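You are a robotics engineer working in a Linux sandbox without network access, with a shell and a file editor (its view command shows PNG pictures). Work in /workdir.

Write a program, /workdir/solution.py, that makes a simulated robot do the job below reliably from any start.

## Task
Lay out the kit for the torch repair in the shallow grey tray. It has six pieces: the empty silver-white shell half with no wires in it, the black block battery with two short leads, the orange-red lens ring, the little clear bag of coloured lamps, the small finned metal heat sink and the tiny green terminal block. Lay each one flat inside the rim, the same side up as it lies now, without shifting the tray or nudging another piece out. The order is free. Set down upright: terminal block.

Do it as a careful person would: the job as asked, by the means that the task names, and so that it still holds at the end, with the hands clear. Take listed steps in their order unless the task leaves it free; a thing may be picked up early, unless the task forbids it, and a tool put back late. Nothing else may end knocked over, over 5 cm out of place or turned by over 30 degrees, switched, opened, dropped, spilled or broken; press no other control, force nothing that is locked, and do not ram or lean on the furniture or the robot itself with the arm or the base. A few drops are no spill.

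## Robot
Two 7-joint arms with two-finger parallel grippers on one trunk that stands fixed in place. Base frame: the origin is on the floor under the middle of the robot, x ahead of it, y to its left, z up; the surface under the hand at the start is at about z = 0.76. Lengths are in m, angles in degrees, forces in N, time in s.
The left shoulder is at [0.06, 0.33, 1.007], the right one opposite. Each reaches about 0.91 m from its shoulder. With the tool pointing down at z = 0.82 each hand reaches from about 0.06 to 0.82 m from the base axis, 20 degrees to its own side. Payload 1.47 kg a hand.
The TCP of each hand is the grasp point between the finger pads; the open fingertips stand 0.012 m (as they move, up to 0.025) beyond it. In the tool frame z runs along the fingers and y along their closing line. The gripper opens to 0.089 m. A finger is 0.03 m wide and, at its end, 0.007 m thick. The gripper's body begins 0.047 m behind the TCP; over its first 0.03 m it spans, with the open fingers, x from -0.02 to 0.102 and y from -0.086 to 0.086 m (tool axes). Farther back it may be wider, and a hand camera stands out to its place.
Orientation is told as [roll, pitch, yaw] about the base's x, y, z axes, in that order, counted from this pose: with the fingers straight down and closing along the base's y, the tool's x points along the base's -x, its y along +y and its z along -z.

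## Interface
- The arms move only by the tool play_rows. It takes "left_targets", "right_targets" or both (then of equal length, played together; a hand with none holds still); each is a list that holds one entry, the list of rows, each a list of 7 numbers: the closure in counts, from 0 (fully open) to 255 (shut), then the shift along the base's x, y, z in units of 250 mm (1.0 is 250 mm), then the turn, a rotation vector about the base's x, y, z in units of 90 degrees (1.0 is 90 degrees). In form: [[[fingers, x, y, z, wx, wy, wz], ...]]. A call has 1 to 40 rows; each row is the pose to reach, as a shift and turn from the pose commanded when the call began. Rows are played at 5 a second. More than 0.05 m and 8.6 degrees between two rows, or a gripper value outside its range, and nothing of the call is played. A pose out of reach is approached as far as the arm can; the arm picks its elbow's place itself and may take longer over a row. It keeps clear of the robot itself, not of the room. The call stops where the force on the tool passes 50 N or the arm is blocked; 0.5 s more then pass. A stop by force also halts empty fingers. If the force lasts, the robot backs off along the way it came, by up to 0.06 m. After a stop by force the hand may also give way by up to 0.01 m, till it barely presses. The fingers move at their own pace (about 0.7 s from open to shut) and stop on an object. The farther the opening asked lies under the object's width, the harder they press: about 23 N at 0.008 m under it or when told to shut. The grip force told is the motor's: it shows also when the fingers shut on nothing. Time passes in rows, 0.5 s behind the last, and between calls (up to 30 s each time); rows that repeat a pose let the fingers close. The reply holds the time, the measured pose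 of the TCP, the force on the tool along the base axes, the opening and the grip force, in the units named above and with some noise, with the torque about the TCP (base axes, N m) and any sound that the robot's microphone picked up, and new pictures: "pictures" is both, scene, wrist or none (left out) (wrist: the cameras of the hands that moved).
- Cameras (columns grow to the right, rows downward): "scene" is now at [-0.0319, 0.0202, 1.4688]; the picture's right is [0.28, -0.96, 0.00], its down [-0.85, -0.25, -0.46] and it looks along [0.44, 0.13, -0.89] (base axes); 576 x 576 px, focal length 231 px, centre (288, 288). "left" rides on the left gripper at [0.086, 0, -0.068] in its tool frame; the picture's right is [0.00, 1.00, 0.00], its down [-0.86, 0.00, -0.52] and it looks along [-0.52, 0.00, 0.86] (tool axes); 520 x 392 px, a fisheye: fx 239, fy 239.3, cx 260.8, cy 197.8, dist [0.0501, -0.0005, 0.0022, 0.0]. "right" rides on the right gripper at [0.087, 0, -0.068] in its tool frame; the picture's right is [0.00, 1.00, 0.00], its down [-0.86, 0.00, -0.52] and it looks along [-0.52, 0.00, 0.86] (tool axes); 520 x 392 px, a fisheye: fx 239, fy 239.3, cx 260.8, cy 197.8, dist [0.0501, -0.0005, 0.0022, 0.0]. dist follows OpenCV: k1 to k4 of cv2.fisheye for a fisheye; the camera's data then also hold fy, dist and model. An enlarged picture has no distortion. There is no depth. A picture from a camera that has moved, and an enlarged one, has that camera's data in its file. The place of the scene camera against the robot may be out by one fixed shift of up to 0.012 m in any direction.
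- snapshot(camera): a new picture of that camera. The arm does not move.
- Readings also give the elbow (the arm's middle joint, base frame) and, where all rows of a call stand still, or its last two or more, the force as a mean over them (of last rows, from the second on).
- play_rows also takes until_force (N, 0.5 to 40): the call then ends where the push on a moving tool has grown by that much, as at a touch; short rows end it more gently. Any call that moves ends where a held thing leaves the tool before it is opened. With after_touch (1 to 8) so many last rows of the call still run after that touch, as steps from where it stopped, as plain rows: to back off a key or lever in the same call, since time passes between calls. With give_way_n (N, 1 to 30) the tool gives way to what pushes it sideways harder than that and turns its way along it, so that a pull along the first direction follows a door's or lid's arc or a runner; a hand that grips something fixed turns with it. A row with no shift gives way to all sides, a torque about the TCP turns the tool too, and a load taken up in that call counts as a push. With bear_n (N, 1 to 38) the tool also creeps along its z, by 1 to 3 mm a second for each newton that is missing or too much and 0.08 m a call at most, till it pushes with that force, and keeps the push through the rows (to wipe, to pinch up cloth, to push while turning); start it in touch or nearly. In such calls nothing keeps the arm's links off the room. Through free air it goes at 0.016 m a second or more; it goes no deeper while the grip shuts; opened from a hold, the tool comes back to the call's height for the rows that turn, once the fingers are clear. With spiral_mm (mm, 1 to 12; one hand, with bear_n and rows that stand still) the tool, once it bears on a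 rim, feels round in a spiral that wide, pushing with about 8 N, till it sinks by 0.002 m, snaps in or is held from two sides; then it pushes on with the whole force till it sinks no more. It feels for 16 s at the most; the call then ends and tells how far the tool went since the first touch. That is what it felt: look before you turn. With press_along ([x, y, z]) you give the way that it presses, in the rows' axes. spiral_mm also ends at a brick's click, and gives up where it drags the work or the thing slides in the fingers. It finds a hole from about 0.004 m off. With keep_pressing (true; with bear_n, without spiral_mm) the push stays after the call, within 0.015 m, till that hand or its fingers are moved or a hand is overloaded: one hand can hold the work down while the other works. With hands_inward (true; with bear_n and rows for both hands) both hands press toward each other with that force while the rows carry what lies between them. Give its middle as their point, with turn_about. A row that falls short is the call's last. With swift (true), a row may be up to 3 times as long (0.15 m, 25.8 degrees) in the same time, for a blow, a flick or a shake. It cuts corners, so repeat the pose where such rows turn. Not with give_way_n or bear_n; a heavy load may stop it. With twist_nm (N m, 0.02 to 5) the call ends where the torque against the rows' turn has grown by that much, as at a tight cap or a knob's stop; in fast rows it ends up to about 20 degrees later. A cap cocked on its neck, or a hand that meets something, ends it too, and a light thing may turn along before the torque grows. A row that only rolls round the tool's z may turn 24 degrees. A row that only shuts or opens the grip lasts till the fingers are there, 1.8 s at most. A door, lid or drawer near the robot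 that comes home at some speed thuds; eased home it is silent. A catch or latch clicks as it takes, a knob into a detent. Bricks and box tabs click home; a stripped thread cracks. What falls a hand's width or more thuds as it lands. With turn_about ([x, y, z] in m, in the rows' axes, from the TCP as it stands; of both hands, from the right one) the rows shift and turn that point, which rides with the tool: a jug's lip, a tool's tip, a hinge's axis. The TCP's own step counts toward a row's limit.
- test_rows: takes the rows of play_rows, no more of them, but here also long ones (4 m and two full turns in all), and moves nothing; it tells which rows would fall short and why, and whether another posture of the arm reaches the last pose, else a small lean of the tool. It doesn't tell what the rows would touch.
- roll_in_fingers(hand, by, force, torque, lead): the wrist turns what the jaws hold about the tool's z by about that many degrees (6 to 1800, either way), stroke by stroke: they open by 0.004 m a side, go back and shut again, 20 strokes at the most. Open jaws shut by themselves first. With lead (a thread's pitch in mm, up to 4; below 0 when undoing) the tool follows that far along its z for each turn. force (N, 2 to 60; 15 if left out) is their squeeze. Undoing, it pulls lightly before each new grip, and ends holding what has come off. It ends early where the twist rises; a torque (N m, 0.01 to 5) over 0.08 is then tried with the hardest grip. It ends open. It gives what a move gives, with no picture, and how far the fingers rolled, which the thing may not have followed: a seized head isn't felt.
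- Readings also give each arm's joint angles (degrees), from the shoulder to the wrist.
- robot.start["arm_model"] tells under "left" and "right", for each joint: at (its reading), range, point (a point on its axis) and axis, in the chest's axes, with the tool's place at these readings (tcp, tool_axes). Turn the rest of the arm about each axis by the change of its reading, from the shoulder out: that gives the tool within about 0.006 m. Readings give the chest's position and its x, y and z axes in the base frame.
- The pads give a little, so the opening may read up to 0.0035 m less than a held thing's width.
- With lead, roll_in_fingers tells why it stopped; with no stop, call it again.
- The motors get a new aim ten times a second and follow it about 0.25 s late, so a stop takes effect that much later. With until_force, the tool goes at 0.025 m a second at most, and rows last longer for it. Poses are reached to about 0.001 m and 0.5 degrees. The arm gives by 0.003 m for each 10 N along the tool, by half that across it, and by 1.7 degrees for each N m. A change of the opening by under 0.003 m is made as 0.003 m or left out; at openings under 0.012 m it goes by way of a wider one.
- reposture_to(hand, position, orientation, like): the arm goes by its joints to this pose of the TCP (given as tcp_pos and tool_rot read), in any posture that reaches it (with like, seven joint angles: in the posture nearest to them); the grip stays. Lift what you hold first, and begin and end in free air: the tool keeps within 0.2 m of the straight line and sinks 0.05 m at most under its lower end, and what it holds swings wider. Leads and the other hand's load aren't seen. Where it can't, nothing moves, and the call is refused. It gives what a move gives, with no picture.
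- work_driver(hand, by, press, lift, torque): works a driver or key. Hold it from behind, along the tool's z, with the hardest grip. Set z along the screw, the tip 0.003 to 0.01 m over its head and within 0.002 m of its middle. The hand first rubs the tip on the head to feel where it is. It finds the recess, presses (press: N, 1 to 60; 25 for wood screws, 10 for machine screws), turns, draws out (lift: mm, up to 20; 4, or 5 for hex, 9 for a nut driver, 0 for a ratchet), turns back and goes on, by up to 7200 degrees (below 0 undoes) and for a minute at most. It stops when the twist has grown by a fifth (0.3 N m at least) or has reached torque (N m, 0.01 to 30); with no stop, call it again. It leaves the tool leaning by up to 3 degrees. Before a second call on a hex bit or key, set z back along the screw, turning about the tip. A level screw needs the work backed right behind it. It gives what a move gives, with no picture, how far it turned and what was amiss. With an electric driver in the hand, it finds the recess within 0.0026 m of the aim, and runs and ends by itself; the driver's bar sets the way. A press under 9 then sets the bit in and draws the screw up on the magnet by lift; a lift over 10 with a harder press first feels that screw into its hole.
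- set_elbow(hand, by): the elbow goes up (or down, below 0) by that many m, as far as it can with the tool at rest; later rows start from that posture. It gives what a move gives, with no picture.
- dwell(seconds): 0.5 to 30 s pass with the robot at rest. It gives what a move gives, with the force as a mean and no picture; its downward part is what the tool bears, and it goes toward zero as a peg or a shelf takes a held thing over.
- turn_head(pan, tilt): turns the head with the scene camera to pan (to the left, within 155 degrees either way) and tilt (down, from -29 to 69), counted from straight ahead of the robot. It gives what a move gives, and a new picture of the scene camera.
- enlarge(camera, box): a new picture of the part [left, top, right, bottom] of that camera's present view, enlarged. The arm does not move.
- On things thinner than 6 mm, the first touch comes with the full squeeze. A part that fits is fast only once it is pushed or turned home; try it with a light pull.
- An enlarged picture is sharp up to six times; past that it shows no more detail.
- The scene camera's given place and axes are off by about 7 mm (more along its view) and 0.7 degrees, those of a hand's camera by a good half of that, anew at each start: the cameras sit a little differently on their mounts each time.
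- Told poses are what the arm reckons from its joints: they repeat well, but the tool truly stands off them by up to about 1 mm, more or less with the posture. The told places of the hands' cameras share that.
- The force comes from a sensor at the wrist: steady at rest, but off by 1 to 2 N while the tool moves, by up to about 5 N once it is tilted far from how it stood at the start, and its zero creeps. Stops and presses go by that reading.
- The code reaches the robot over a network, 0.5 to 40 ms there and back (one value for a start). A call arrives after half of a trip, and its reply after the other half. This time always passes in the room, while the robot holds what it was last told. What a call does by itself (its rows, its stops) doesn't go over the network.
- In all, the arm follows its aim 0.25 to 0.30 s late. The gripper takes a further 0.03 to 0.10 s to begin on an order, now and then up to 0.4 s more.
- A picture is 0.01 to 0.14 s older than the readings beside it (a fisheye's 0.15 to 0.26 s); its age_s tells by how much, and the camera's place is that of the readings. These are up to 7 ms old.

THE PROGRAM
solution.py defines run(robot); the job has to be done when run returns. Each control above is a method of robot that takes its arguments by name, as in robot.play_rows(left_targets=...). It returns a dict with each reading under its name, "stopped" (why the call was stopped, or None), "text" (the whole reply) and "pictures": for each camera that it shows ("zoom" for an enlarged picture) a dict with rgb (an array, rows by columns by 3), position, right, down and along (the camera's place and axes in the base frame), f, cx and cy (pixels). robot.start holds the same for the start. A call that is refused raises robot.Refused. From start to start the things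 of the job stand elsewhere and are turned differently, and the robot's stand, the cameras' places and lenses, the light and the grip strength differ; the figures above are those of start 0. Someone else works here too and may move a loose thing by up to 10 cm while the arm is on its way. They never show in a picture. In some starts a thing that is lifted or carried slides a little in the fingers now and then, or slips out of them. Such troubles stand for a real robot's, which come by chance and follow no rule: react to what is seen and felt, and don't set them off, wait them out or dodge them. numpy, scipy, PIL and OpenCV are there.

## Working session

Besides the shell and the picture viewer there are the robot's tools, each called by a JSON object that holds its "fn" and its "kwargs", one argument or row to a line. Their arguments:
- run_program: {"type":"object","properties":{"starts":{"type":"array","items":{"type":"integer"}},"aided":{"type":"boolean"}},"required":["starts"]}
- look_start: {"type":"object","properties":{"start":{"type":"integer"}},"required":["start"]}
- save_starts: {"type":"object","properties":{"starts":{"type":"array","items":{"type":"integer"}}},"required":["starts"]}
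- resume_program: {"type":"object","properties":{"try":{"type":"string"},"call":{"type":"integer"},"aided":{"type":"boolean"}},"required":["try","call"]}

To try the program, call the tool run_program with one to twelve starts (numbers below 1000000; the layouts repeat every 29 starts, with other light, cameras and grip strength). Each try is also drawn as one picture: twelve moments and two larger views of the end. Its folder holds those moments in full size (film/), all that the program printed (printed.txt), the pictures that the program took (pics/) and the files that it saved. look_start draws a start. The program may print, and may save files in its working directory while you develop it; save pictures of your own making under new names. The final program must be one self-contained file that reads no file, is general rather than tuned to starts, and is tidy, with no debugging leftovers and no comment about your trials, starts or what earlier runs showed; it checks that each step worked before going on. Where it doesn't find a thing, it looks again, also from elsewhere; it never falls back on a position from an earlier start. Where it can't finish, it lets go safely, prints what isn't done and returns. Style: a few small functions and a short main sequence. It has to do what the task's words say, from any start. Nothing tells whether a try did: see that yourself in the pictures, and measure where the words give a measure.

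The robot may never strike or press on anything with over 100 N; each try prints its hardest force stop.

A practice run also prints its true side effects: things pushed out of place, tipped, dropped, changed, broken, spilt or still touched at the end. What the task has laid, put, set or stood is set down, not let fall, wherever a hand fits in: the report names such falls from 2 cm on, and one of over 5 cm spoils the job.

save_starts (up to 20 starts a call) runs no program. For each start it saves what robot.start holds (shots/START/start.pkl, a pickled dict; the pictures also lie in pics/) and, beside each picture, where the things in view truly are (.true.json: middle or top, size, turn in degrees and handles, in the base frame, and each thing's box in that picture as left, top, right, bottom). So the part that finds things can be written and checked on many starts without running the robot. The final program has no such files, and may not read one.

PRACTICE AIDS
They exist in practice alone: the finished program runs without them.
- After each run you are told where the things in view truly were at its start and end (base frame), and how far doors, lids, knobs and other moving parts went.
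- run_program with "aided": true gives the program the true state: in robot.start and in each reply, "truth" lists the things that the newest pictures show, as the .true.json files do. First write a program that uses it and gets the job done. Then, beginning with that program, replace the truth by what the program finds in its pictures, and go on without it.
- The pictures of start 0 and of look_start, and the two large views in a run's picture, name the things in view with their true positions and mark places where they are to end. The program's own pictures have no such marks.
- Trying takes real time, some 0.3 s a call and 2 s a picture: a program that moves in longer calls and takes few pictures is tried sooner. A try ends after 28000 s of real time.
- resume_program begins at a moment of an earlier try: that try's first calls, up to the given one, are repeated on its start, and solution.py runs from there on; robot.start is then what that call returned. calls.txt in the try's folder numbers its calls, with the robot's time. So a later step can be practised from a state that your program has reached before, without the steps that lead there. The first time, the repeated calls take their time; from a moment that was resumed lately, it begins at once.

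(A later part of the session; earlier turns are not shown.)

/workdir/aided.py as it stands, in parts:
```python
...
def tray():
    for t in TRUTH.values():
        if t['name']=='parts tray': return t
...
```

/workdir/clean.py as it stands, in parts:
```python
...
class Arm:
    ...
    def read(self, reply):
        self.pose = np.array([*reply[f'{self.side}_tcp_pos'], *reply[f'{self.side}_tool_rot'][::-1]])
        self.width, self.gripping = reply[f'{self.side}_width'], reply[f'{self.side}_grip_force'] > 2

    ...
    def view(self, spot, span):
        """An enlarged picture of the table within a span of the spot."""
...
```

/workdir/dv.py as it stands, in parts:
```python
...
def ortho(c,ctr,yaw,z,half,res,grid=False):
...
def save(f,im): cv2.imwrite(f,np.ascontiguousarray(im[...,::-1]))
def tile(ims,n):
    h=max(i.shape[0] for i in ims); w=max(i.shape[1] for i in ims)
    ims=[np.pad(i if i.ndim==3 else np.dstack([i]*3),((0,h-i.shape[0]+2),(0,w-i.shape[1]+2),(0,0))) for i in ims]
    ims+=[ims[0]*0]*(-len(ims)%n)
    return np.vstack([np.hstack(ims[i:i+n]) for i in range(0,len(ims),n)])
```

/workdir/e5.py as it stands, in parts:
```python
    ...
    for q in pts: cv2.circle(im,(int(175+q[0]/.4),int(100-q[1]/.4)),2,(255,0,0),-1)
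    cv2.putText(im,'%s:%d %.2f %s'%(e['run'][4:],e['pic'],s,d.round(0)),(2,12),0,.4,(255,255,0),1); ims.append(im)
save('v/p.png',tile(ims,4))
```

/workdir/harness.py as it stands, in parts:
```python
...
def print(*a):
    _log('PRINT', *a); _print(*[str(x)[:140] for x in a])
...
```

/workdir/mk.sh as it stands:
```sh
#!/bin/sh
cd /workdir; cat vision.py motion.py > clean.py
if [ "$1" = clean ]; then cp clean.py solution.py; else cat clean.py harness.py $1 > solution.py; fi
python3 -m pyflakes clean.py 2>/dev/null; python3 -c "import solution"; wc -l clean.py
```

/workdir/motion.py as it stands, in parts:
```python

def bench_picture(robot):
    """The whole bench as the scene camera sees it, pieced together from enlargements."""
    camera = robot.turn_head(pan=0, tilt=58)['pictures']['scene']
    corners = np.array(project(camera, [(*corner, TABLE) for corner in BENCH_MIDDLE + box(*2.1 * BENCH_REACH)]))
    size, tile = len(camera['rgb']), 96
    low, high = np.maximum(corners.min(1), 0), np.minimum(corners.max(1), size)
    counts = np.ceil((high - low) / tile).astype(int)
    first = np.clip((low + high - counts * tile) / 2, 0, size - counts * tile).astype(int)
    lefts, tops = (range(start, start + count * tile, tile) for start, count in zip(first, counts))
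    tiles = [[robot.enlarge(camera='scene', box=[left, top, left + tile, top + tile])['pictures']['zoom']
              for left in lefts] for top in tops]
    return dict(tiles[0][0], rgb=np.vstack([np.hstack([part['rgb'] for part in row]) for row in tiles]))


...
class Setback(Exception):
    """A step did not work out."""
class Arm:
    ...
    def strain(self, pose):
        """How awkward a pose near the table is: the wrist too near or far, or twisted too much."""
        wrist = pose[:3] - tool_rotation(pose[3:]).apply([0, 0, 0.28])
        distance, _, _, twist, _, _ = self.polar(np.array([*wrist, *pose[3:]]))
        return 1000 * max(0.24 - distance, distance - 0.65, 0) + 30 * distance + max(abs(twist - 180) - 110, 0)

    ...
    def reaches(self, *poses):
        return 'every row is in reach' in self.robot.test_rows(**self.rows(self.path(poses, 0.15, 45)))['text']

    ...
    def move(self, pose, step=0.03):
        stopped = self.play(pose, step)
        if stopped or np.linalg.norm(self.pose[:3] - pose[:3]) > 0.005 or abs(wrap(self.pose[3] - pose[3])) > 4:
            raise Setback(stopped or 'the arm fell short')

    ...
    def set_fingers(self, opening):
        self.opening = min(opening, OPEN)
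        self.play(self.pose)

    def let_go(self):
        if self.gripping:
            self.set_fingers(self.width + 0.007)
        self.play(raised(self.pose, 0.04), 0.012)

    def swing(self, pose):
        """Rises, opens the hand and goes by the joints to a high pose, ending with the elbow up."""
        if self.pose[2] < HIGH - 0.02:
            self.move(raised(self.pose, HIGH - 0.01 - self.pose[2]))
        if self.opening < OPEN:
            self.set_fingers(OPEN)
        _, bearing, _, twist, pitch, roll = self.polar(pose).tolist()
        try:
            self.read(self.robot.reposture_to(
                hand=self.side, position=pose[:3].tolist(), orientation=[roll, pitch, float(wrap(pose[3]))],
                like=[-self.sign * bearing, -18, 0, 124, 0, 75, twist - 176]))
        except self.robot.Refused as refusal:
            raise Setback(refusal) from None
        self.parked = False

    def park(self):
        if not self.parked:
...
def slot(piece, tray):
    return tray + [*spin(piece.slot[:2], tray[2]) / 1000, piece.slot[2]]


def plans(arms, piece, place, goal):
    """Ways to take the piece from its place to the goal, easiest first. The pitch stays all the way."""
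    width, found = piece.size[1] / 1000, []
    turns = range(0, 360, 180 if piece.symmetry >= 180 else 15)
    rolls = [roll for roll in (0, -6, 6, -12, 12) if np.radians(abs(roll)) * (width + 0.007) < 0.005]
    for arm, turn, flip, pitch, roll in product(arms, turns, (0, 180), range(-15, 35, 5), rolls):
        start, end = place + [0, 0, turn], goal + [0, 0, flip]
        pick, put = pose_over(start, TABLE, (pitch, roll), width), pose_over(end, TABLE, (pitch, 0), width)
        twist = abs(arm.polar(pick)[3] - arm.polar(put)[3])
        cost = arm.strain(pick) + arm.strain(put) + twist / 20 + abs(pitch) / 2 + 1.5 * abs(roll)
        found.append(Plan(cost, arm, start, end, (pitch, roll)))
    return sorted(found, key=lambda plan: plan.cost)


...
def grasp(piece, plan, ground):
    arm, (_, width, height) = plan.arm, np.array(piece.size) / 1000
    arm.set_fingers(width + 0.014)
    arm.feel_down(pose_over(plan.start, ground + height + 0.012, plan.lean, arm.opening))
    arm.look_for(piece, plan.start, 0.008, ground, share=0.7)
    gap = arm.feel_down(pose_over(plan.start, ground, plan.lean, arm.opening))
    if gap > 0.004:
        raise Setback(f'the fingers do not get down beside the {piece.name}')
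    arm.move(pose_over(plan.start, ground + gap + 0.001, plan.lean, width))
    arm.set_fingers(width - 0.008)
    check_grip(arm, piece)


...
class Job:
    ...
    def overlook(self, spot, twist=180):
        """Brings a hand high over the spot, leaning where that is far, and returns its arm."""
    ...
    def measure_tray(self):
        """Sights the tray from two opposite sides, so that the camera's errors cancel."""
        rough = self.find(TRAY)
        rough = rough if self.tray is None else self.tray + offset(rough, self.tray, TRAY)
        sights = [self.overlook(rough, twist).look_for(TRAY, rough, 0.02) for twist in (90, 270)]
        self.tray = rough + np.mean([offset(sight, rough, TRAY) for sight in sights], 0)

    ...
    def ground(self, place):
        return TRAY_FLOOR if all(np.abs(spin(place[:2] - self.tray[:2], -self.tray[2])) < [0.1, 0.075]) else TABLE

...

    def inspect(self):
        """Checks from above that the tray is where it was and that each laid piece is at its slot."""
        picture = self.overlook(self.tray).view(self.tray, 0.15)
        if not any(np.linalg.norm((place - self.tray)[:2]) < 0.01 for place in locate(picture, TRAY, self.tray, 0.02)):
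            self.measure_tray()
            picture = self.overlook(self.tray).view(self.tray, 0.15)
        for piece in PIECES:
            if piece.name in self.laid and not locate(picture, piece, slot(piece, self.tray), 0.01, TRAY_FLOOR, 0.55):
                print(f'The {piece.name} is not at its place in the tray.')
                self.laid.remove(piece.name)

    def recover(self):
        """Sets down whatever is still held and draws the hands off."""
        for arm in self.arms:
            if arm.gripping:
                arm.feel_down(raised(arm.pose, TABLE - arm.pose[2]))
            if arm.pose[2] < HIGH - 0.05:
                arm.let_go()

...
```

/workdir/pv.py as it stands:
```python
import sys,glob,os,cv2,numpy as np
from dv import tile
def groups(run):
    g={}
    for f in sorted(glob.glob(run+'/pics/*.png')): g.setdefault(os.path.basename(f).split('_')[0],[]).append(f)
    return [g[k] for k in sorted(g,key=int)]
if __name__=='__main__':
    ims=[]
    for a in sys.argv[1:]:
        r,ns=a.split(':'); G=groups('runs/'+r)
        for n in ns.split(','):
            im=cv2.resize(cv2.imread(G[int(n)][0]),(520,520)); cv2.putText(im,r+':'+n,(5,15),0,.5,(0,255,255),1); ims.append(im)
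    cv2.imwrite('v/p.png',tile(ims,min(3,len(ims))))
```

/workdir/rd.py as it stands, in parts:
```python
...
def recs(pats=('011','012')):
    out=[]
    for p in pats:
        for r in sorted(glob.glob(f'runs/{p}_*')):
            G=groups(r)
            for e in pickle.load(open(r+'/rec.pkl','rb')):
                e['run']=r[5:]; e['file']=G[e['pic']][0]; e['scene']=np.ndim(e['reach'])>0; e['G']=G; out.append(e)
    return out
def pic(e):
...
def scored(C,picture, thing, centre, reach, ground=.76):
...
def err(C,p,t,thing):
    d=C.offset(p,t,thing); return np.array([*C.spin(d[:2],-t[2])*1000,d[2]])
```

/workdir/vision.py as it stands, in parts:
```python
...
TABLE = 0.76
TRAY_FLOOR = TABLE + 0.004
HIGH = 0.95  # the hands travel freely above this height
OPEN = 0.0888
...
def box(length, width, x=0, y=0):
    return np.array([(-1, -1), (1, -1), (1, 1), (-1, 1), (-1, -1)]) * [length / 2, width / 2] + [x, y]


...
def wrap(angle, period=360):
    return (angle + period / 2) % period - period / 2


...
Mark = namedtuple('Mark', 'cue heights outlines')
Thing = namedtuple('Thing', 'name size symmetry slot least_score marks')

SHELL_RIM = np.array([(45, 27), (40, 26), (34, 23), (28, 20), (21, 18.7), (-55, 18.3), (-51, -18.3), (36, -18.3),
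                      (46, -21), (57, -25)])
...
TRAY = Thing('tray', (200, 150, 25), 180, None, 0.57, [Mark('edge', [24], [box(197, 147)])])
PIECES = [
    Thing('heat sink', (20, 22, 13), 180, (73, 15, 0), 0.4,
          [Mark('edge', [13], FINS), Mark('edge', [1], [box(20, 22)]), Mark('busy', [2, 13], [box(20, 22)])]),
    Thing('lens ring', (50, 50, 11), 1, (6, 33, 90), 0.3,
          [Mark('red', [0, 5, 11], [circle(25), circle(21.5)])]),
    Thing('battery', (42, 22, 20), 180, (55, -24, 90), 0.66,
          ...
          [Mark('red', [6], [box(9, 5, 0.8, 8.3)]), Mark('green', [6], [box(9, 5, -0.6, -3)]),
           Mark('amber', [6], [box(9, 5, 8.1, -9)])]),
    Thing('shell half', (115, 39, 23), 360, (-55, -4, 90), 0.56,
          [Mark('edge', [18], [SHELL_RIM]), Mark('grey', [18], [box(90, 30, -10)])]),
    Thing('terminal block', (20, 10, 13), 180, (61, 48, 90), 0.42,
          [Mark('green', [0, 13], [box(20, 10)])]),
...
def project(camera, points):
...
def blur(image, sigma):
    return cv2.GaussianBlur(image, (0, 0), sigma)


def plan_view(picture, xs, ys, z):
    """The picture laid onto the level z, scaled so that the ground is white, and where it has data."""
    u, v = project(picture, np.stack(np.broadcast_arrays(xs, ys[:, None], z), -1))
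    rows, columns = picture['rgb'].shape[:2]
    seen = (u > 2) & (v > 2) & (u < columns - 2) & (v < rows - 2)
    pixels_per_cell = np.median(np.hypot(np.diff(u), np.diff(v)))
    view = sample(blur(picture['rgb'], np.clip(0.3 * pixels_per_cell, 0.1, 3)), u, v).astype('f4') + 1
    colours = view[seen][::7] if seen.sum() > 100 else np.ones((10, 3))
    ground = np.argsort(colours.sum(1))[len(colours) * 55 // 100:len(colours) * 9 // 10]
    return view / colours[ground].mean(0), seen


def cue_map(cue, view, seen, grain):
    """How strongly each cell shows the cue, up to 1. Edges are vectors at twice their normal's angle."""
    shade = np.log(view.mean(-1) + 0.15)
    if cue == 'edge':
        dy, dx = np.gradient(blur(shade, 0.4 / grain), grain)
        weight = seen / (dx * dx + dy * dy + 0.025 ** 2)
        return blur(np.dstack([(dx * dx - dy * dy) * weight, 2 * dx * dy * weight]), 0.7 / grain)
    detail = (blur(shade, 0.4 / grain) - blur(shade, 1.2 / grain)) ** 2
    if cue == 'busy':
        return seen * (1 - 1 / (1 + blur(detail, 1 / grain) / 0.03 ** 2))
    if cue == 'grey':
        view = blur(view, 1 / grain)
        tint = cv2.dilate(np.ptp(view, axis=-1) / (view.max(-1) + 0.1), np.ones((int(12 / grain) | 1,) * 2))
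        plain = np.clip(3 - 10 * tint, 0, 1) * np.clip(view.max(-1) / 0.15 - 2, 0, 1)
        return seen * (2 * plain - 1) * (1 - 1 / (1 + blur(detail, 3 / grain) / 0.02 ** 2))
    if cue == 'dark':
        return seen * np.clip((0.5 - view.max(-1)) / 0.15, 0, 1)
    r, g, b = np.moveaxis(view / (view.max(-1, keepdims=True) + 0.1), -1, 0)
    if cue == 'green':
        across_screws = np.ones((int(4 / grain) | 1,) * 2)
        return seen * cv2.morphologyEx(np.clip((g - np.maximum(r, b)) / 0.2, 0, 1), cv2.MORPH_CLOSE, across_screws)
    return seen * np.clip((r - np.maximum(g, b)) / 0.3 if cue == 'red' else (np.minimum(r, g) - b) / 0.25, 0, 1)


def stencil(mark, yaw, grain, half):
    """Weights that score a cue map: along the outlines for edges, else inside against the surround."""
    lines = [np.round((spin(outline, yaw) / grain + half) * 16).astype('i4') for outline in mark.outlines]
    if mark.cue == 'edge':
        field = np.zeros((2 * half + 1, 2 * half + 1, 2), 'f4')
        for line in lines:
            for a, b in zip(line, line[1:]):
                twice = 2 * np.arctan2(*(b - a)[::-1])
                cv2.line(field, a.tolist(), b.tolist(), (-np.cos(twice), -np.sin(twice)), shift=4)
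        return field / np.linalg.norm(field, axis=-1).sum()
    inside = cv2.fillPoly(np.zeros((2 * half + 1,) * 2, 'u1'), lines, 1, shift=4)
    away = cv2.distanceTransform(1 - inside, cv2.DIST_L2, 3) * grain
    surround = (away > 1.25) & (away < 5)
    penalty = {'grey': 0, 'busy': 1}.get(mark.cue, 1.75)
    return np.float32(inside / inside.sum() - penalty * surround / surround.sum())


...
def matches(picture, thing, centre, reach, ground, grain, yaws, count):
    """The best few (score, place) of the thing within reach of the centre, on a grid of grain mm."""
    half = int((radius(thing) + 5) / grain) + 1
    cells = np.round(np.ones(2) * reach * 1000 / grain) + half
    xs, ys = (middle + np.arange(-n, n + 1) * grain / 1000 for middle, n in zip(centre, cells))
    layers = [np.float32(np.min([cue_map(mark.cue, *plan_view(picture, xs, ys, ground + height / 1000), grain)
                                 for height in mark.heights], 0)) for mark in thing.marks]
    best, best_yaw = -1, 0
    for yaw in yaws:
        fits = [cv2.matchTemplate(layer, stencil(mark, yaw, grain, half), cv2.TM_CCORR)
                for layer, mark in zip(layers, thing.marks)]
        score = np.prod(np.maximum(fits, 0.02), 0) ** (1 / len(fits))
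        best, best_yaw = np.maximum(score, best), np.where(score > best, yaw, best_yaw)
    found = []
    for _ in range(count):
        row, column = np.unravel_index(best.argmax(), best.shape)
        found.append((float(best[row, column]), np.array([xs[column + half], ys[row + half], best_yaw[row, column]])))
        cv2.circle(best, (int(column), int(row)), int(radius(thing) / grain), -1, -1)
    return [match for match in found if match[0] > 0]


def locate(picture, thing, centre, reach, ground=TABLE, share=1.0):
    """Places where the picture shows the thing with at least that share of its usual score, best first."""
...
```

View /workdir/v/p.png

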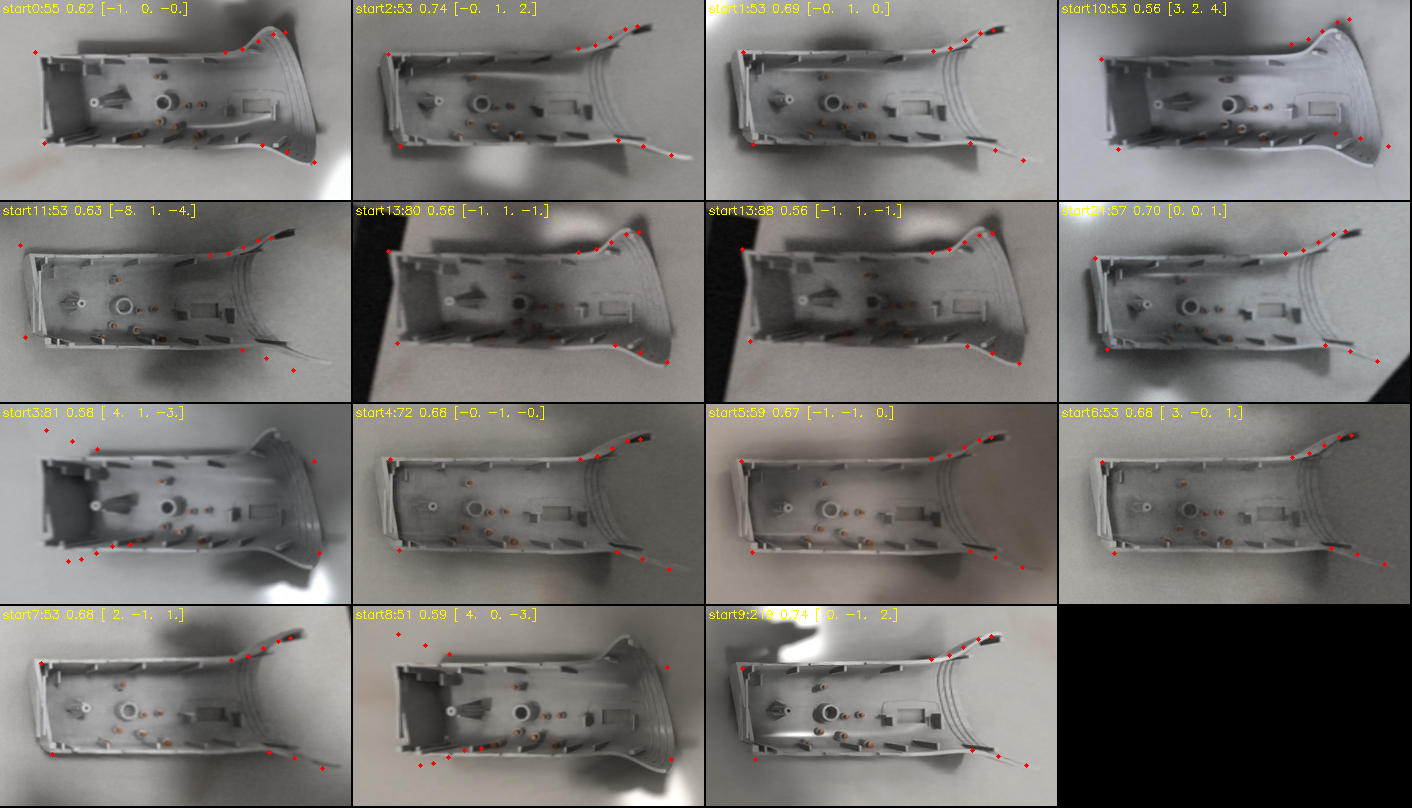

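```bash
cd /workdir && cat > e6.py <<'EOF'
from rd import *; import clean as C, sys, collections
from multiprocessing import Pool
cv2.setNumThreads(1)
R=recs(); S0=C.PIECES[4]
cm0,st0=C.cue_map,C.stencil
P_={}
def cm(cue,view,seen,grain):
    if cue!='ridge': return cm0(cue,view,seen,grain)
    shade=np.log(view.mean(-1)+.15)
    b=C.blur(shade,P_['s']/grain)
    xx,yy,xy=(cv2.Sobel(b,-1,*o,ksize=3)/4/grain**2 for o in((2,0),(0,2),(1,1)))
    f=-np.dstack([xx-yy,2*xy]); n=np.linalg.norm(f,axis=-1)
    w=seen*(xx+yy<0)/(n+P_['k'])
    return C.blur(f*w[...,None],P_['b']/grain)
C.cue_map=cm
C.stencil=lambda m,*a: st0(m._replace(cue='edge') if m.cue=='ridge' else m,*a)
E=C.Mark('edge',[18],[C.SHELL_RIM]); G=C.Mark('grey',[18],[C.box(90,30,-10)]); Rr=C.Mark('ridge',[18],[C.SHELL_RIM])
V={'EG':dict(m=[E,G]),'RG':dict(m=[Rr,G],s=.6,k=.02,b=.5),'RG2':dict(m=[Rr,G],s=.6,k=.008,b=.5),'ERG':dict(m=[E,Rr,G],s=.6,k=.01,b=.5)}
items=[('pos',e) for e in R if e['name']==S0.name and e['true'] is not None and not e['scene'] and (e['ground']<.761 or e['pic']%3==0)]+[('neg',e) for e in R if e['name']=='lens ring' and not e['scene'] and e['reach']>=.02 and e['ground']<.761][::2]
def job(i):
    kind,e=items[i]; P=pic(e); out={}
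    for n,v in V.items():
        P_.update(v); S=S0._replace(marks=v['m'])
        if kind=='pos':
            f=scored(C,P,S,e['centre'],e['reach'],e['ground'])
            tol=.04 if e['scene'] else .02
            g=[(s,*err(C,p,e['true'],S),abs(C.wrap(p[2]-e['true'][2]))>90) for s,p in f if np.hypot(*(p-e['true'])[:2])<tol]
            b=[s for s,p in f if np.hypot(*(p-e['true'])[:2])>tol+.02]
            out[n]=(g[0] if g else None,max(b,default=0))
        else:
            f=scored(C,P,S,e['true'][:2]+[-.055,.051],.03); out[n]=(None,f[0][0] if f else 0)
    return (kind,'scene' if e['scene'] else str(e['reach'])+('t' if e['ground']>.761 else '')),out
def main():
    res=Pool().map(job,range(len(items)),1)
    for k in sorted({r[0] for r in res}):
        for n in V:
            g=np.array([r[1][n][0] for r in res if r[0]==k and r[1][n][0]]); b=[r[1][n][1] for r in res if r[0]==k]
            print(*k,n,len(g),'/',len(b),'false %.2f'%max(b),*(('true',np.percentile(g[:,0],[0,10,50]).round(2),'maxerr',np.abs(g[:,1:4]).max(0).round(1),'flips',g[:,4].sum(),''.join(map(str,np.abs(g[:,1]).round().clip(0,9).astype(int)))) if len(g) else ()))
if __name__=='__main__': main()
EOF
time python3 e6.py
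```

```text
neg 0.02 EG 0 / 1 false 0.17
neg 0.02 RG 0 / 1 false 0.14
neg 0.02 RG2 0 / 1 false 0.16
neg 0.02 ERG 0 / 1 false 0.18
neg 0.115 EG 0 / 14 false 0.38
neg 0.115 RG 0 / 14 false 0.30
neg 0.115 RG2 0 / 14 false 0.33
neg 0.115 ERG 0 / 14 false 0.31
pos 0.008 EG 15 / 15 false 0.00 true [0.52 0.52 0.59] maxerr [9.5 6.7 5.5] flips 0.0 119431101513111
pos 0.008 RG 15 / 15 false 0.00 true [0.43 0.44 0.49] maxerr [9.6 8.  3.1] flips 0.0 010090021311110
pos 0.008 RG2 15 / 15 false 0.00 true [0.44 0.46 0.51] maxerr [9.6 8.  3.1] flips 0.0 010090021311110
pos 0.008 ERG 15 / 15 false 0.00 true [0.47 0.49 0.55] maxerr [2.  2.1 1.6] flips 0.0 010110021111110
pos 0.01t EG 13 / 13 false 0.00 true [0.62 0.68 0.77] maxerr [6.7 2.9 1.8] flips 1.0 1312302711511
pos 0.01t RG 13 / 13 false 0.00 true [0.6  0.65 0.73] maxerr [6.7 2.5 2.1] flips 0.0 1021100713220
pos 0.01t RG2 13 / 13 false 0.00 true [0.61 0.67 0.75] maxerr [6.7 2.5 2.1] flips 0.0 0021110713220
pos 0.01t ERG 13 / 13 false 0.00 true [0.63 0.65 0.75] maxerr [6.7 2.5 2.1] flips 0.0 1001101723220
pos 0.02 EG 15 / 17 false 0.27 true [0.56 0.56 0.67] maxerr [8.  2.1 4.2] flips 2.0 100381104013240
pos 0.02 RG 15 / 17 false 0.23 true [0.48 0.49 0.63] maxerr [2.  1.4 1.6] flips 0.0 110010021211101
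pos 0.02 RG2 15 / 17 false 0.25 true [0.5  0.51 0.65] maxerr [2.  1.4 1.6] flips 0.0 110010121211101
pos 0.02 ERG 15 / 17 false 0.24 true [0.53 0.55 0.65] maxerr [2.  1.4 1.6] flips 0.0 110011021101101
pos 0.115 EG 15 / 18 false 0.47 true [0.62 0.64 0.67] maxerr [3.6 9.4 3.4] flips 0.0 121220020114312
pos 0.115 RG 15 / 18 false 0.41 true [0.54 0.57 0.64] maxerr [2.6 1.9 1.2] flips 0.0 120031120212201
pos 0.115 RG2 15 / 18 false 0.43 true [0.57 0.59 0.67] maxerr [2.6 1.9 1.2] flips 0.0 120032120212201
pos 0.115 ERG 15 / 18 false 0.42 true [0.59 0.62 0.67] maxerr [2.7 1.7 1.4] flips 0.0 020130020112301
real	1m18.769s
user	2m34.996s
sys	0m0.638s
```

```bash
cd /workdir && python3 - <<'EOF'
s=open('vision.py').read()
s=s.replace('''    detail = (blur(shade''','''    if cue == 'ridge':
        xx, yy, xy = (cv2.Sobel(blur(shade, 0.6 / grain), -1, *order) for order in ((2, 0), (0, 2), (1, 1)))
        weight = seen * (xx + yy < 0) / (np.hypot(xx - yy, 2 * xy) + 0.04 * grain ** 2)
        return blur(np.float32(np.dstack([(yy - xx) * weight, -2 * xy * weight])), 0.5 / grain)
    detail = (blur(shade''')
s=s.replace("if mark.cue == 'edge':","if mark.cue in ('edge', 'ridge'):")
s=s.replace("""0.56,
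          [Mark('edge', [18], [SHELL_RIM]), Mark(""","""0.5,
          [Mark('edge', [18], [SHELL_RIM]), Mark('ridge', [18], [SHELL_RIM]), Mark(""")
s=s.replace('''Edges are vectors at twice their normal's angle."""''','''Lines are vectors at twice their normal's angle."""''')
s=s.replace("along the outlines for edges, else","along the outlines for lines, else")
open('vision.py','w').write(s)
EOF
./mk.sh; cat > e7.py <<'EOF'
from rd import *; import clean as C; from dv import ortho,tile,save
R=recs(); S=C.PIECES[2]
pos=[e for e in R if e['name']==S.name and e['reach'] is not None and not e['scene'] and e['reach']==.01]
ims=[]; seen=set()
for e in pos:
    s=e['found'][0][0] if e['found'] else 0
    if s<.6 and (e['run'],round(s,1)) not in seen:
        seen.add((e['run'],round(s,1)))
        P=pic(e); f=scored(C,P,S,e['centre'],.115,e['ground']); print(e['run'],e['pic'],round(s,2),[(round(s,2),err(C,p,e['true'],S).round()) for s,p in f])
        im=ortho(P,e['true'],e['true'][2],e['ground']+.01,.07,.0005); cv2.putText(im,'%s:%d %.2f'%(e['run'][4:],e['pic'],s),(2,12),0,.4,(255,255,0),1); ims.append(im)
save('v/p.png',tile(ims[:15],5))
EOF
python3 e7.py
```

```text
562 clean.py
011_start2 57 0.44 [(0.48, array([-1.,  1.,  4.])), (0.22, array([-72., -87., -45.])), (0.02, array([-25., -37.,  -1.]))]
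011_start2 65 0.51 [(0.51, array([-1., -0., -3.])), (0.22, array([-72., -89., -44.])), (0.12, array([-30., -37.,  -3.]))]
012_start13 84 0.46 [(0.57, array([-2.,  0., -7.])), (0.02, array([-44.,   7.,  80.])), (0.02, array([-34., -27., -84.]))]
012_start3 45 0.21 [(0.26, array([-92., -49., -56.])), (0.21, array([-2.,  1.,  4.])), (0.02, array([-36.,  -6., -90.]))]
012_start3 61 0.13 [(0.26, array([-97., -46., -56.])), (0.14, array([-1.,  1.,  2.])), (0.02, array([-35.,  -8., -90.]))]
012_start4 68 0.45 [(0.6, array([113., -25.,   1.])), (0.47, array([-1., -1., -2.])), (0.28, array([-109.,  -35.,  -42.]))]
012_start5 63 0.53 [(0.54, array([-1.,  0.,  2.])), (0.25, array([-84., -61., -53.])), (0.02, array([  4., -48.,  -5.]))]
012_start6 57 0.27 [(0.54, array([119., -39.,  -8.])), (0.41, array([-120.,  -25.,    0.])), (0.31, array([-1., -0.,  0.]))]
012_start6 65 0.24 [(0.54, array([114., -36.,  -3.])), (0.28, array([-2.,  0.,  0.])), (0.02, array([-47.,  -5., -84.]))]
```

View /workdir/v/p.png

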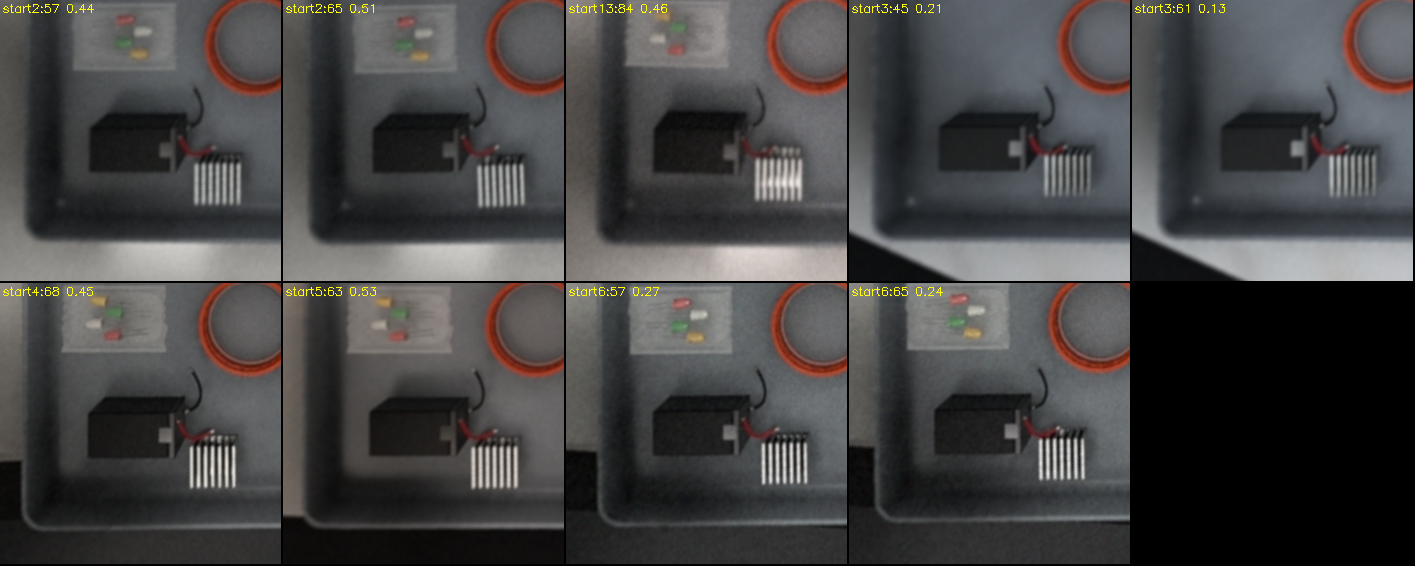

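```bash
cd /workdir && cat > e8.py <<'EOF'
from rd import *; import clean as C, collections
from multiprocessing import Pool
cv2.setNumThreads(1)
R=[e for e in recs() if not e['scene'] and e['ground']>.761 and e['true'] is not None and np.hypot(*(e['true'][:2]-e['centre'][:2]))<.012]
R=[e for i,e in enumerate(R) if e['name']=='battery' or i%3==0]
TH={t.name:t for t in C.PIECES}; pv0=C.plan_view
def job(i):
    e=R[i]; P=pic(e); out=[]
    for tone in (1,.75,.65,.55):
        def pv(*a):
            v,s=pv0(*a); return v*tone,s
        C.plan_view=pv
        f=scored(C,P,TH[e['name']],e['centre'],e['reach'],e['ground'])
        # an empty part of the tray
        out.append((f[0][0],*err(C,f[0][1],e['true'],TH[e['name']])) if f else (0,0,0,0))
    return e['name'],out
res=Pool().map(job,range(len(R)),1)
for n in TH:
    a=np.array([r[1] for r in res if r[0]==n])
    for k,t in enumerate((1,.75,.65,.55)): print(n,len(a),t,np.percentile(a[:,k,0],[0,10,50]).round(2),np.abs(a[:,k,1:]).max(0).round(1))
EOF
time python3 e8.py
```

```text
heat sink 32 1 [0.32 0.34 0.48] [ 4.8  4.2 10.4]
heat sink 32 0.75 [0.32 0.35 0.48] [ 4.8  4.2 10.4]
heat sink 32 0.65 [0.32 0.36 0.48] [ 4.8  4.2 10.4]
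heat sink 32 0.55 [0.32 0.36 0.48] [ 4.8  4.2 10.4]
lens ring 24 1 [0.69 0.74 0.84] [3.3 3.2 0.4]
lens ring 24 0.75 [0.68 0.73 0.84] [3.3 3.2 0.4]
lens ring 24 0.65 [0.67 0.72 0.84] [3.3 3.2 0.4]
lens ring 24 0.55 [0.66 0.72 0.83] [3.3 3.2 0.4]
battery 76 1 [0.13 0.29 0.77] [4.2 3.2 6.3]
battery 76 0.75 [0.47 0.61 0.77] [18.7  3.7  5.5]
battery 76 0.65 [0.25 0.51 0.72] [16.8  3.2 11.9]
battery 76 0.55 [0.03 0.12 0.47] [14.5  5.9 67.9]
bag of lamps 14 1 [0.56 0.58 0.7 ] [5.  2.8 2.7]
bag of lamps 14 0.75 [0.55 0.56 0.69] [5.  2.8 2.7]
bag of lamps 14 0.65 [0.54 0.56 0.68] [5.  2.8 2.7]
bag of lamps 14 0.55 [0.53 0.55 0.67] [5.  2.8 2.7]
shell half 11 1 [0.63 0.74 0.76] [2.4 2.5 1.2]
shell half 11 0.75 [0.54 0.71 0.76] [2.4 2.5 1.3]
shell half 11 0.65 [0.52 0.67 0.73] [2.4 2.4 1.3]
shell half 11 0.55 [0.48 0.59 0.7 ] [2.4 2.4 2.1]
terminal block 4 1 [0.74 0.74 0.8 ] [2.5 1.8 4. ]
terminal block 4 0.75 [0.72 0.72 0.79] [2.5 1.8 4. ]
terminal block 4 0.65 [0.7  0.71 0.78] [2.5 1.8 4. ]
terminal block 4 0.55 [0.68 0.69 0.77] [2.5 1.8 4. ]
real	0m36.933s
user	1m10.890s
sys	0m0.422s
```

```bash
cd /workdir && cat > e8.py <<'EOF'
from rd import *; import clean as C, collections
from multiprocessing import Pool
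cv2.setNumThreads(1)
B=C.PIECES[2]; A=recs()
R=[e for e in A if e['name']=='battery' and not e['scene'] and e['true'] is not None and np.hypot(*(e['true'][:2]-e['centre'][:2]))<.03]
# empty battery slot: pictures in which the sink was inspected before the battery was laid
N=[dict(e,centre=[f for f in R if f['run']==e['run'] and f['reach']==.01][0]['centre'],reach=.01,neg=1) for e in A if e['name']=='lens ring' and e['reach'] is not None and not e['scene'] and e['reach']==.01 and not any(f['run']==e['run'] and f['pic']<=e['pic'] and f['reach']==.01 for f in R)]
R+=N; cm0=C.cue_map
V={'old':lambda v:(0.5-v)/.15,'t85':lambda v:(0.5-v*.85)/.15,'t80':lambda v:(0.5-v*.8)/.15,
 'ad':lambda v:(np.clip(np.percentile(v,10)+.22,.5,.75)-v)/.15,
 'ad2':lambda v:(np.clip(np.percentile(v,12)+.2,.5,.7)-v)/.15,
 'ad3':lambda v:(np.clip(np.percentile(v,15)+.15,.5,.7)-v)/.15}
def job(i):
    e=R[i]; P=pic(e); out=[]
    for f in V.values():
        C.cue_map=lambda cue,view,seen,grain: seen*np.clip(f(view.max(-1)),0,1)
        m=scored(C,P,B,e['centre'],e['reach'],e['ground'])
        out.append((m[0][0],*err(C,m[0][1],e['true'],B),m[1][0] if len(m)>1 else 0) if m else (0,0,0,0,0))
    return str(e['reach'])+'t'*(e['ground']>.761)+'neg'*('neg' in e),out
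res=Pool().map(job,range(len(R)),1)
for n in sorted({r[0] for r in res}):
    a=np.array([r[1] for r in res if r[0]==n])
    for k,t in enumerate(V): print(n,len(a),t,np.percentile(a[:,k,0],[0,10,50,100]).round(2),np.abs(a[:,k,1:]).max(0).round(2))
EOF
time python3 e8.py
```

```text
0.008 16 old [0.86 0.87 0.95 0.96] [2.86 2.5  3.26 0.  ]
0.008 16 t85 [0.82 0.84 0.91 0.96] [2.03 2.5  3.26 0.  ]
0.008 16 t80 [0.78 0.79 0.87 0.96] [2.03 2.5  3.26 0.  ]
0.008 16 ad [0.86 0.87 0.95 0.96] [2.86 2.5  3.26 0.  ]
0.008 16 ad2 [0.86 0.87 0.95 0.96] [2.86 2.5  3.26 0.  ]
0.008 16 ad3 [0.86 0.87 0.95 0.96] [2.86 2.5  3.26 0.  ]
0.008t 8 old [0.72 0.75 0.76 0.78] [2.8  0.98 2.01 0.  ]
0.008t 8 t85 [0.7  0.72 0.75 0.81] [2.9  1.   3.22 0.  ]
0.008t 8 t80 [0.59 0.66 0.73 0.81] [6.38 1.04 3.22 0.  ]
0.008t 8 ad [0.72 0.75 0.76 0.78] [2.8  0.98 2.01 0.  ]
0.008t 8 ad2 [0.72 0.75 0.76 0.78] [2.8  0.98 2.01 0.  ]
0.008t 8 ad3 [0.72 0.75 0.76 0.78] [2.8  0.98 2.01 0.  ]
0.01t 60 old [0.13 0.24 0.85 0.94] [4.24 3.18 6.26 0.  ]
0.01t 60 t85 [0.46 0.55 0.85 0.96] [5.45 3.18 6.26 0.  ]
0.01t 60 t80 [0.55 0.64 0.83 0.96] [4.72 3.18 5.45 0.  ]
0.01t 60 ad [0.58 0.64 0.85 0.94] [4.33 3.18 6.26 0.  ]
0.01t 60 ad2 [0.55 0.63 0.85 0.94] [4.53 3.18 6.26 0.  ]
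0.01t 60 ad3 [0.42 0.54 0.85 0.94] [4.24 3.18 6.26 0.  ]
0.01tneg 14 old [0.02 0.02 0.02 0.02] [8.139e+01 8.722e+01 8.717e+01 2.000e-02]
0.01tneg 14 t85 [0.02 0.02 0.02 0.02] [8.139e+01 8.722e+01 8.717e+01 2.000e-02]
0.01tneg 14 t80 [0.02 0.02 0.02 0.02] [8.139e+01 8.722e+01 8.717e+01 2.000e-02]
0.01tneg 14 ad [0.02 0.02 0.02 0.02] [8.139e+01 8.722e+01 8.717e+01 2.000e-02]
0.01tneg 14 ad2 [0.02 0.02 0.02 0.02] [8.139e+01 8.722e+01 8.717e+01 2.000e-02]
0.01tneg 14 ad3 [0.02 0.02 0.02 0.02] [8.139e+01 8.722e+01 8.717e+01 2.000e-02]
0.02 16 old [0.81 0.86 0.95 0.97] [3.14 2.5  4.09 0.32]
0.02 16 t85 [0.71 0.8  0.9  0.97] [2.26 2.5  4.09 0.29]
0.02 16 t80 [0.62 0.7  0.86 0.96] [ 2.26  2.17 11.84  0.27]
0.02 16 ad [0.81 0.86 0.95 0.97] [3.14 2.5  4.09 0.32]
0.02 16 ad2 [0.81 0.86 0.95 0.97] [1.79 2.5  4.09 0.33]
0.02 16 ad3 [0.81 0.86 0.95 0.97] [3.14 2.39 4.09 0.32]
0.02t 8 old [0.7  0.7  0.75 0.77] [3.35 1.34 3.74 0.49]
0.02t 8 t85 [0.63 0.63 0.68 0.74] [2.53 1.02 2.16 0.5 ]
0.02t 8 t80 [0.61 0.61 0.64 0.71] [2.71 1.02 2.16 0.52]
0.02t 8 ad [0.7  0.7  0.75 0.77] [3.35 1.34 3.74 0.49]
0.02t 8 ad2 [0.7  0.7  0.75 0.77] [3.35 1.26 3.74 0.49]
0.02t 8 ad3 [0.7  0.7  0.75 0.77] [3.35 1.34 3.74 0.53]
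0.115 24 old [0.77 0.77 0.8  0.91] [3.59 3.73 4.43 0.33]
0.115 24 t85 [0.83 0.84 0.86 0.94] [3.52 3.92 4.4  0.33]
0.115 24 t80 [0.22 0.87 0.88 0.95] [ 9.11  3.92 75.99  0.33]
0.115 24 ad [0.09 0.67 0.8  0.91] [107.2   39.15  53.26   0.33]
0.115 24 ad2 [0.27 0.7  0.79 0.91] [106.75  38.76  53.26   0.33]
0.115 24 ad3 [0.27 0.7  0.79 0.91] [106.75  38.76  53.26   0.33]
real	0m24.734s
user	0m47.800s
sys	0m0.774s
```

```bash
cd /workdir && python3 - <<'EOF'
s=open('vision.py').read()
def rep(a,b):
    global s
    assert s.count(a)==1,(a,s.count(a)); s=s.replace(a,b)
rep('''def plan_view(picture, xs, ys, z):
    """The picture laid onto the level z, scaled so that the ground is white, and where it has data."""
    u, v = project(picture, np.stack(np.broadcast_arrays(xs, ys[:, None], z), -1))''','''def plan_view(picture, xs, ys, ground, height):
    """The picture laid onto a level above the ground, evened out in colour, and where it has data."""
    u, v = project(picture, np.stack(np.broadcast_arrays(xs, ys[:, None], ground + height / 1000), -1))''')
rep('''    ground = np.argsort(colours.sum(1))[len(colours) * 55 // 100:len(colours) * 9 // 10]
    return view / colours[ground].mean(0), seen''','''    light = np.argsort(colours.sum(1))[len(colours) * 55 // 100:len(colours) * 9 // 10]
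    return view / colours[light].mean(0) * TONES[ground], seen''')
rep("xs, ys, ground + height / 1000), grain)","xs, ys, ground, height), grain)")
rep("HIGH = 0.95","TONES = {TABLE: 1, TRAY_FLOOR: 0.82}  # how light each ground is drawn\nHIGH = 0.95")
rep('''Thing = namedtuple('Thing', 'name size symmetry slot least_score marks')''','''# A rounded thing rolls in the grip unless both fingertips reach flat down to the ground.
Thing = namedtuple('Thing', 'name size symmetry slot least_score marks rounded', defaults=[False])''')
rep("Mark('amber', [6], [box(9, 5, 8.1, -9)])]),","Mark('amber', [6], [box(9, 5, 8.1, -9)])], rounded=True),")
open('vision.py','w').write(s)

s=open('motion.py').read()
rep('''        if self.gripping:
            self.set_fingers(self.width + 0.007)
''','''        self.set_fingers(self.width + 0.007)
''')
rep('''        """Rises, opens the hand and goes by the joints to a high pose, ending with the elbow up."""
''','''        """Rises, opens the hand and goes to a high pose, if it can by the joints and with the elbow up."""
        self.parked = False
''')
rep('''        except self.robot.Refused as refusal:
            raise Setback(refusal) from None
        self.parked = False
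''','''        except self.robot.Refused as refusal:
            if not self.reaches(pose):
                raise Setback(refusal) from None
            self.move(pose)
''')
rep('''        cost = arm.strain(pick) + arm.strain(put) + twist / 20 + abs(pitch) / 2 + 1.5 * abs(roll)
''','''        leaning = (abs(pitch) / 2 + 1.5 * abs(roll)) * (12 if piece.rounded else 1)
        cost = arm.strain(pick) + arm.strain(put) + twist / 20 + leaning
''')
rep("ground + gap + 0.001,","ground + gap + 0.0005,")
a=s.index("    def inspect(self):"); b=s.index("    def recover(self):")
s=s[:a]+'''    def inspect(self):
        """Checks from above, from up to three sides, that the tray and each laid piece are at their places."""
        unseen = [piece for piece in PIECES if piece.name in self.laid]
        for twist in 180, 90, 270:
            picture = self.overlook(self.tray, twist).view(self.tray, 0.15)
            if not shows(picture, TRAY, self.tray, TABLE):
                self.measure_tray()
                continue
            unseen = [piece for piece in unseen if not shows(picture, piece, slot(piece, self.tray), TRAY_FLOOR)]
            if not unseen:
                break
        for piece in unseen:
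            print(f'The {piece.name} is not at its place in the tray.')
            self.laid.remove(piece.name)

'''+s[b:]
rep('''def bench_picture(robot):''','''def shows(picture, thing, place, ground):
    """Whether the picture shows the thing at the place, give or take a centimetre."""
    return any(np.linalg.norm((seen - place)[:2]) < 0.01 for seen in locate(picture, thing, place, 0.025, ground, 0.55))


def bench_picture(robot):''')
open('motion.py','w').write(s)
EOF
./mk.sh; cat > e9.py <<'EOF'
from rd import *; import clean as C, collections
from multiprocessing import Pool
cv2.setNumThreads(1)
A=recs(); TH={t.name:t for t in C.PIECES+[C.TRAY]}
R=[e for e in A if not e['scene'] and e['reach']==.01 and e['true'] is not None][::2]
def job(i):
    e=R[i]; P=pic(e); m=scored(C,P,TH[e['name']],e['centre'],.025,e['ground'])
    near=[(s,np.hypot(*(p-e['centre'])[:2])*1000) for s,p in m if np.hypot(*(p-e['centre'])[:2])<.01]
    return e['name'],e['run'],e['pic'],near[:1],np.hypot(*(e['true']-e['centre'])[:2])*1000,[(round(s,2),err(C,p,e['true'],TH[e['name']]).round()) for s,p in m]
res=Pool().map(job,range(len(R)),1)
for n in TH:
    a=np.array([r[3][0] for r in res if r[0]==n and r[3]])
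    if len(a): print(n,len(a),np.percentile(a[:,0],[0,10,50]).round(2),np.percentile(a[:,1],[50,90,100]).round(1))
for r in res:
    if not r[3]: print(r)
EOF
python3 e9.py
```

```text
575 clean.py
heat sink 46 [0.32 0.37 0.46] [2.7 4.7 6.4]
lens ring 38 [0.71 0.75 0.82] [2.3 3.5 6.8]
battery 29 [0.57 0.63 0.84] [2.5 3.7 5. ]
bag of lamps 25 [0.5  0.56 0.7 ] [1.9 3.6 4.7]
shell half 14 [0.53 0.59 0.76] [1.6 6.1 8. ]
terminal block 8 [0.72 0.77 0.8 ] [1.6 4.  4.9]
('shell half', '012_start5', 63, [], np.float64(19.56170767059121), [(0.77, array([0., 0., 0.]))])
```

```bash
cd /workdir && python3 - <<'EOF'
s=open('motion.py').read()
def rep(a,b):
    global s
    assert s.count(a)==1,(a,s.count(a)); s=s.replace(a,b)
rep('''def shows(picture, thing, place, ground):''','''def shows(picture, thing, place, ground=TABLE, share=1.0):''')
rep('''    return any(np.linalg.norm((seen - place)[:2]) < 0.01 for seen in locate(picture, thing, place, 0.025, ground, 0.55))''',
'''    sights = locate(picture, thing, place, 0.025, ground, share)
    return any(np.linalg.norm((sight - place)[:2]) < 0.01 for sight in sights)''')
rep("shows(picture, TRAY, self.tray, TABLE)","shows(picture, TRAY, self.tray)")
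rep("""            unseen = [piece for piece in unseen if not shows(picture, piece, slot(piece, self.tray), TRAY_FLOOR)]""",
"""            unseen = [piece for piece in unseen if not shows(picture, piece, slot(piece, self.tray), TRAY_FLOOR, 0.55)]""")
open('motion.py','w').write(s)
EOF
./mk.sh; awk 'length>120' clean.py
```

```text
576 clean.py
```

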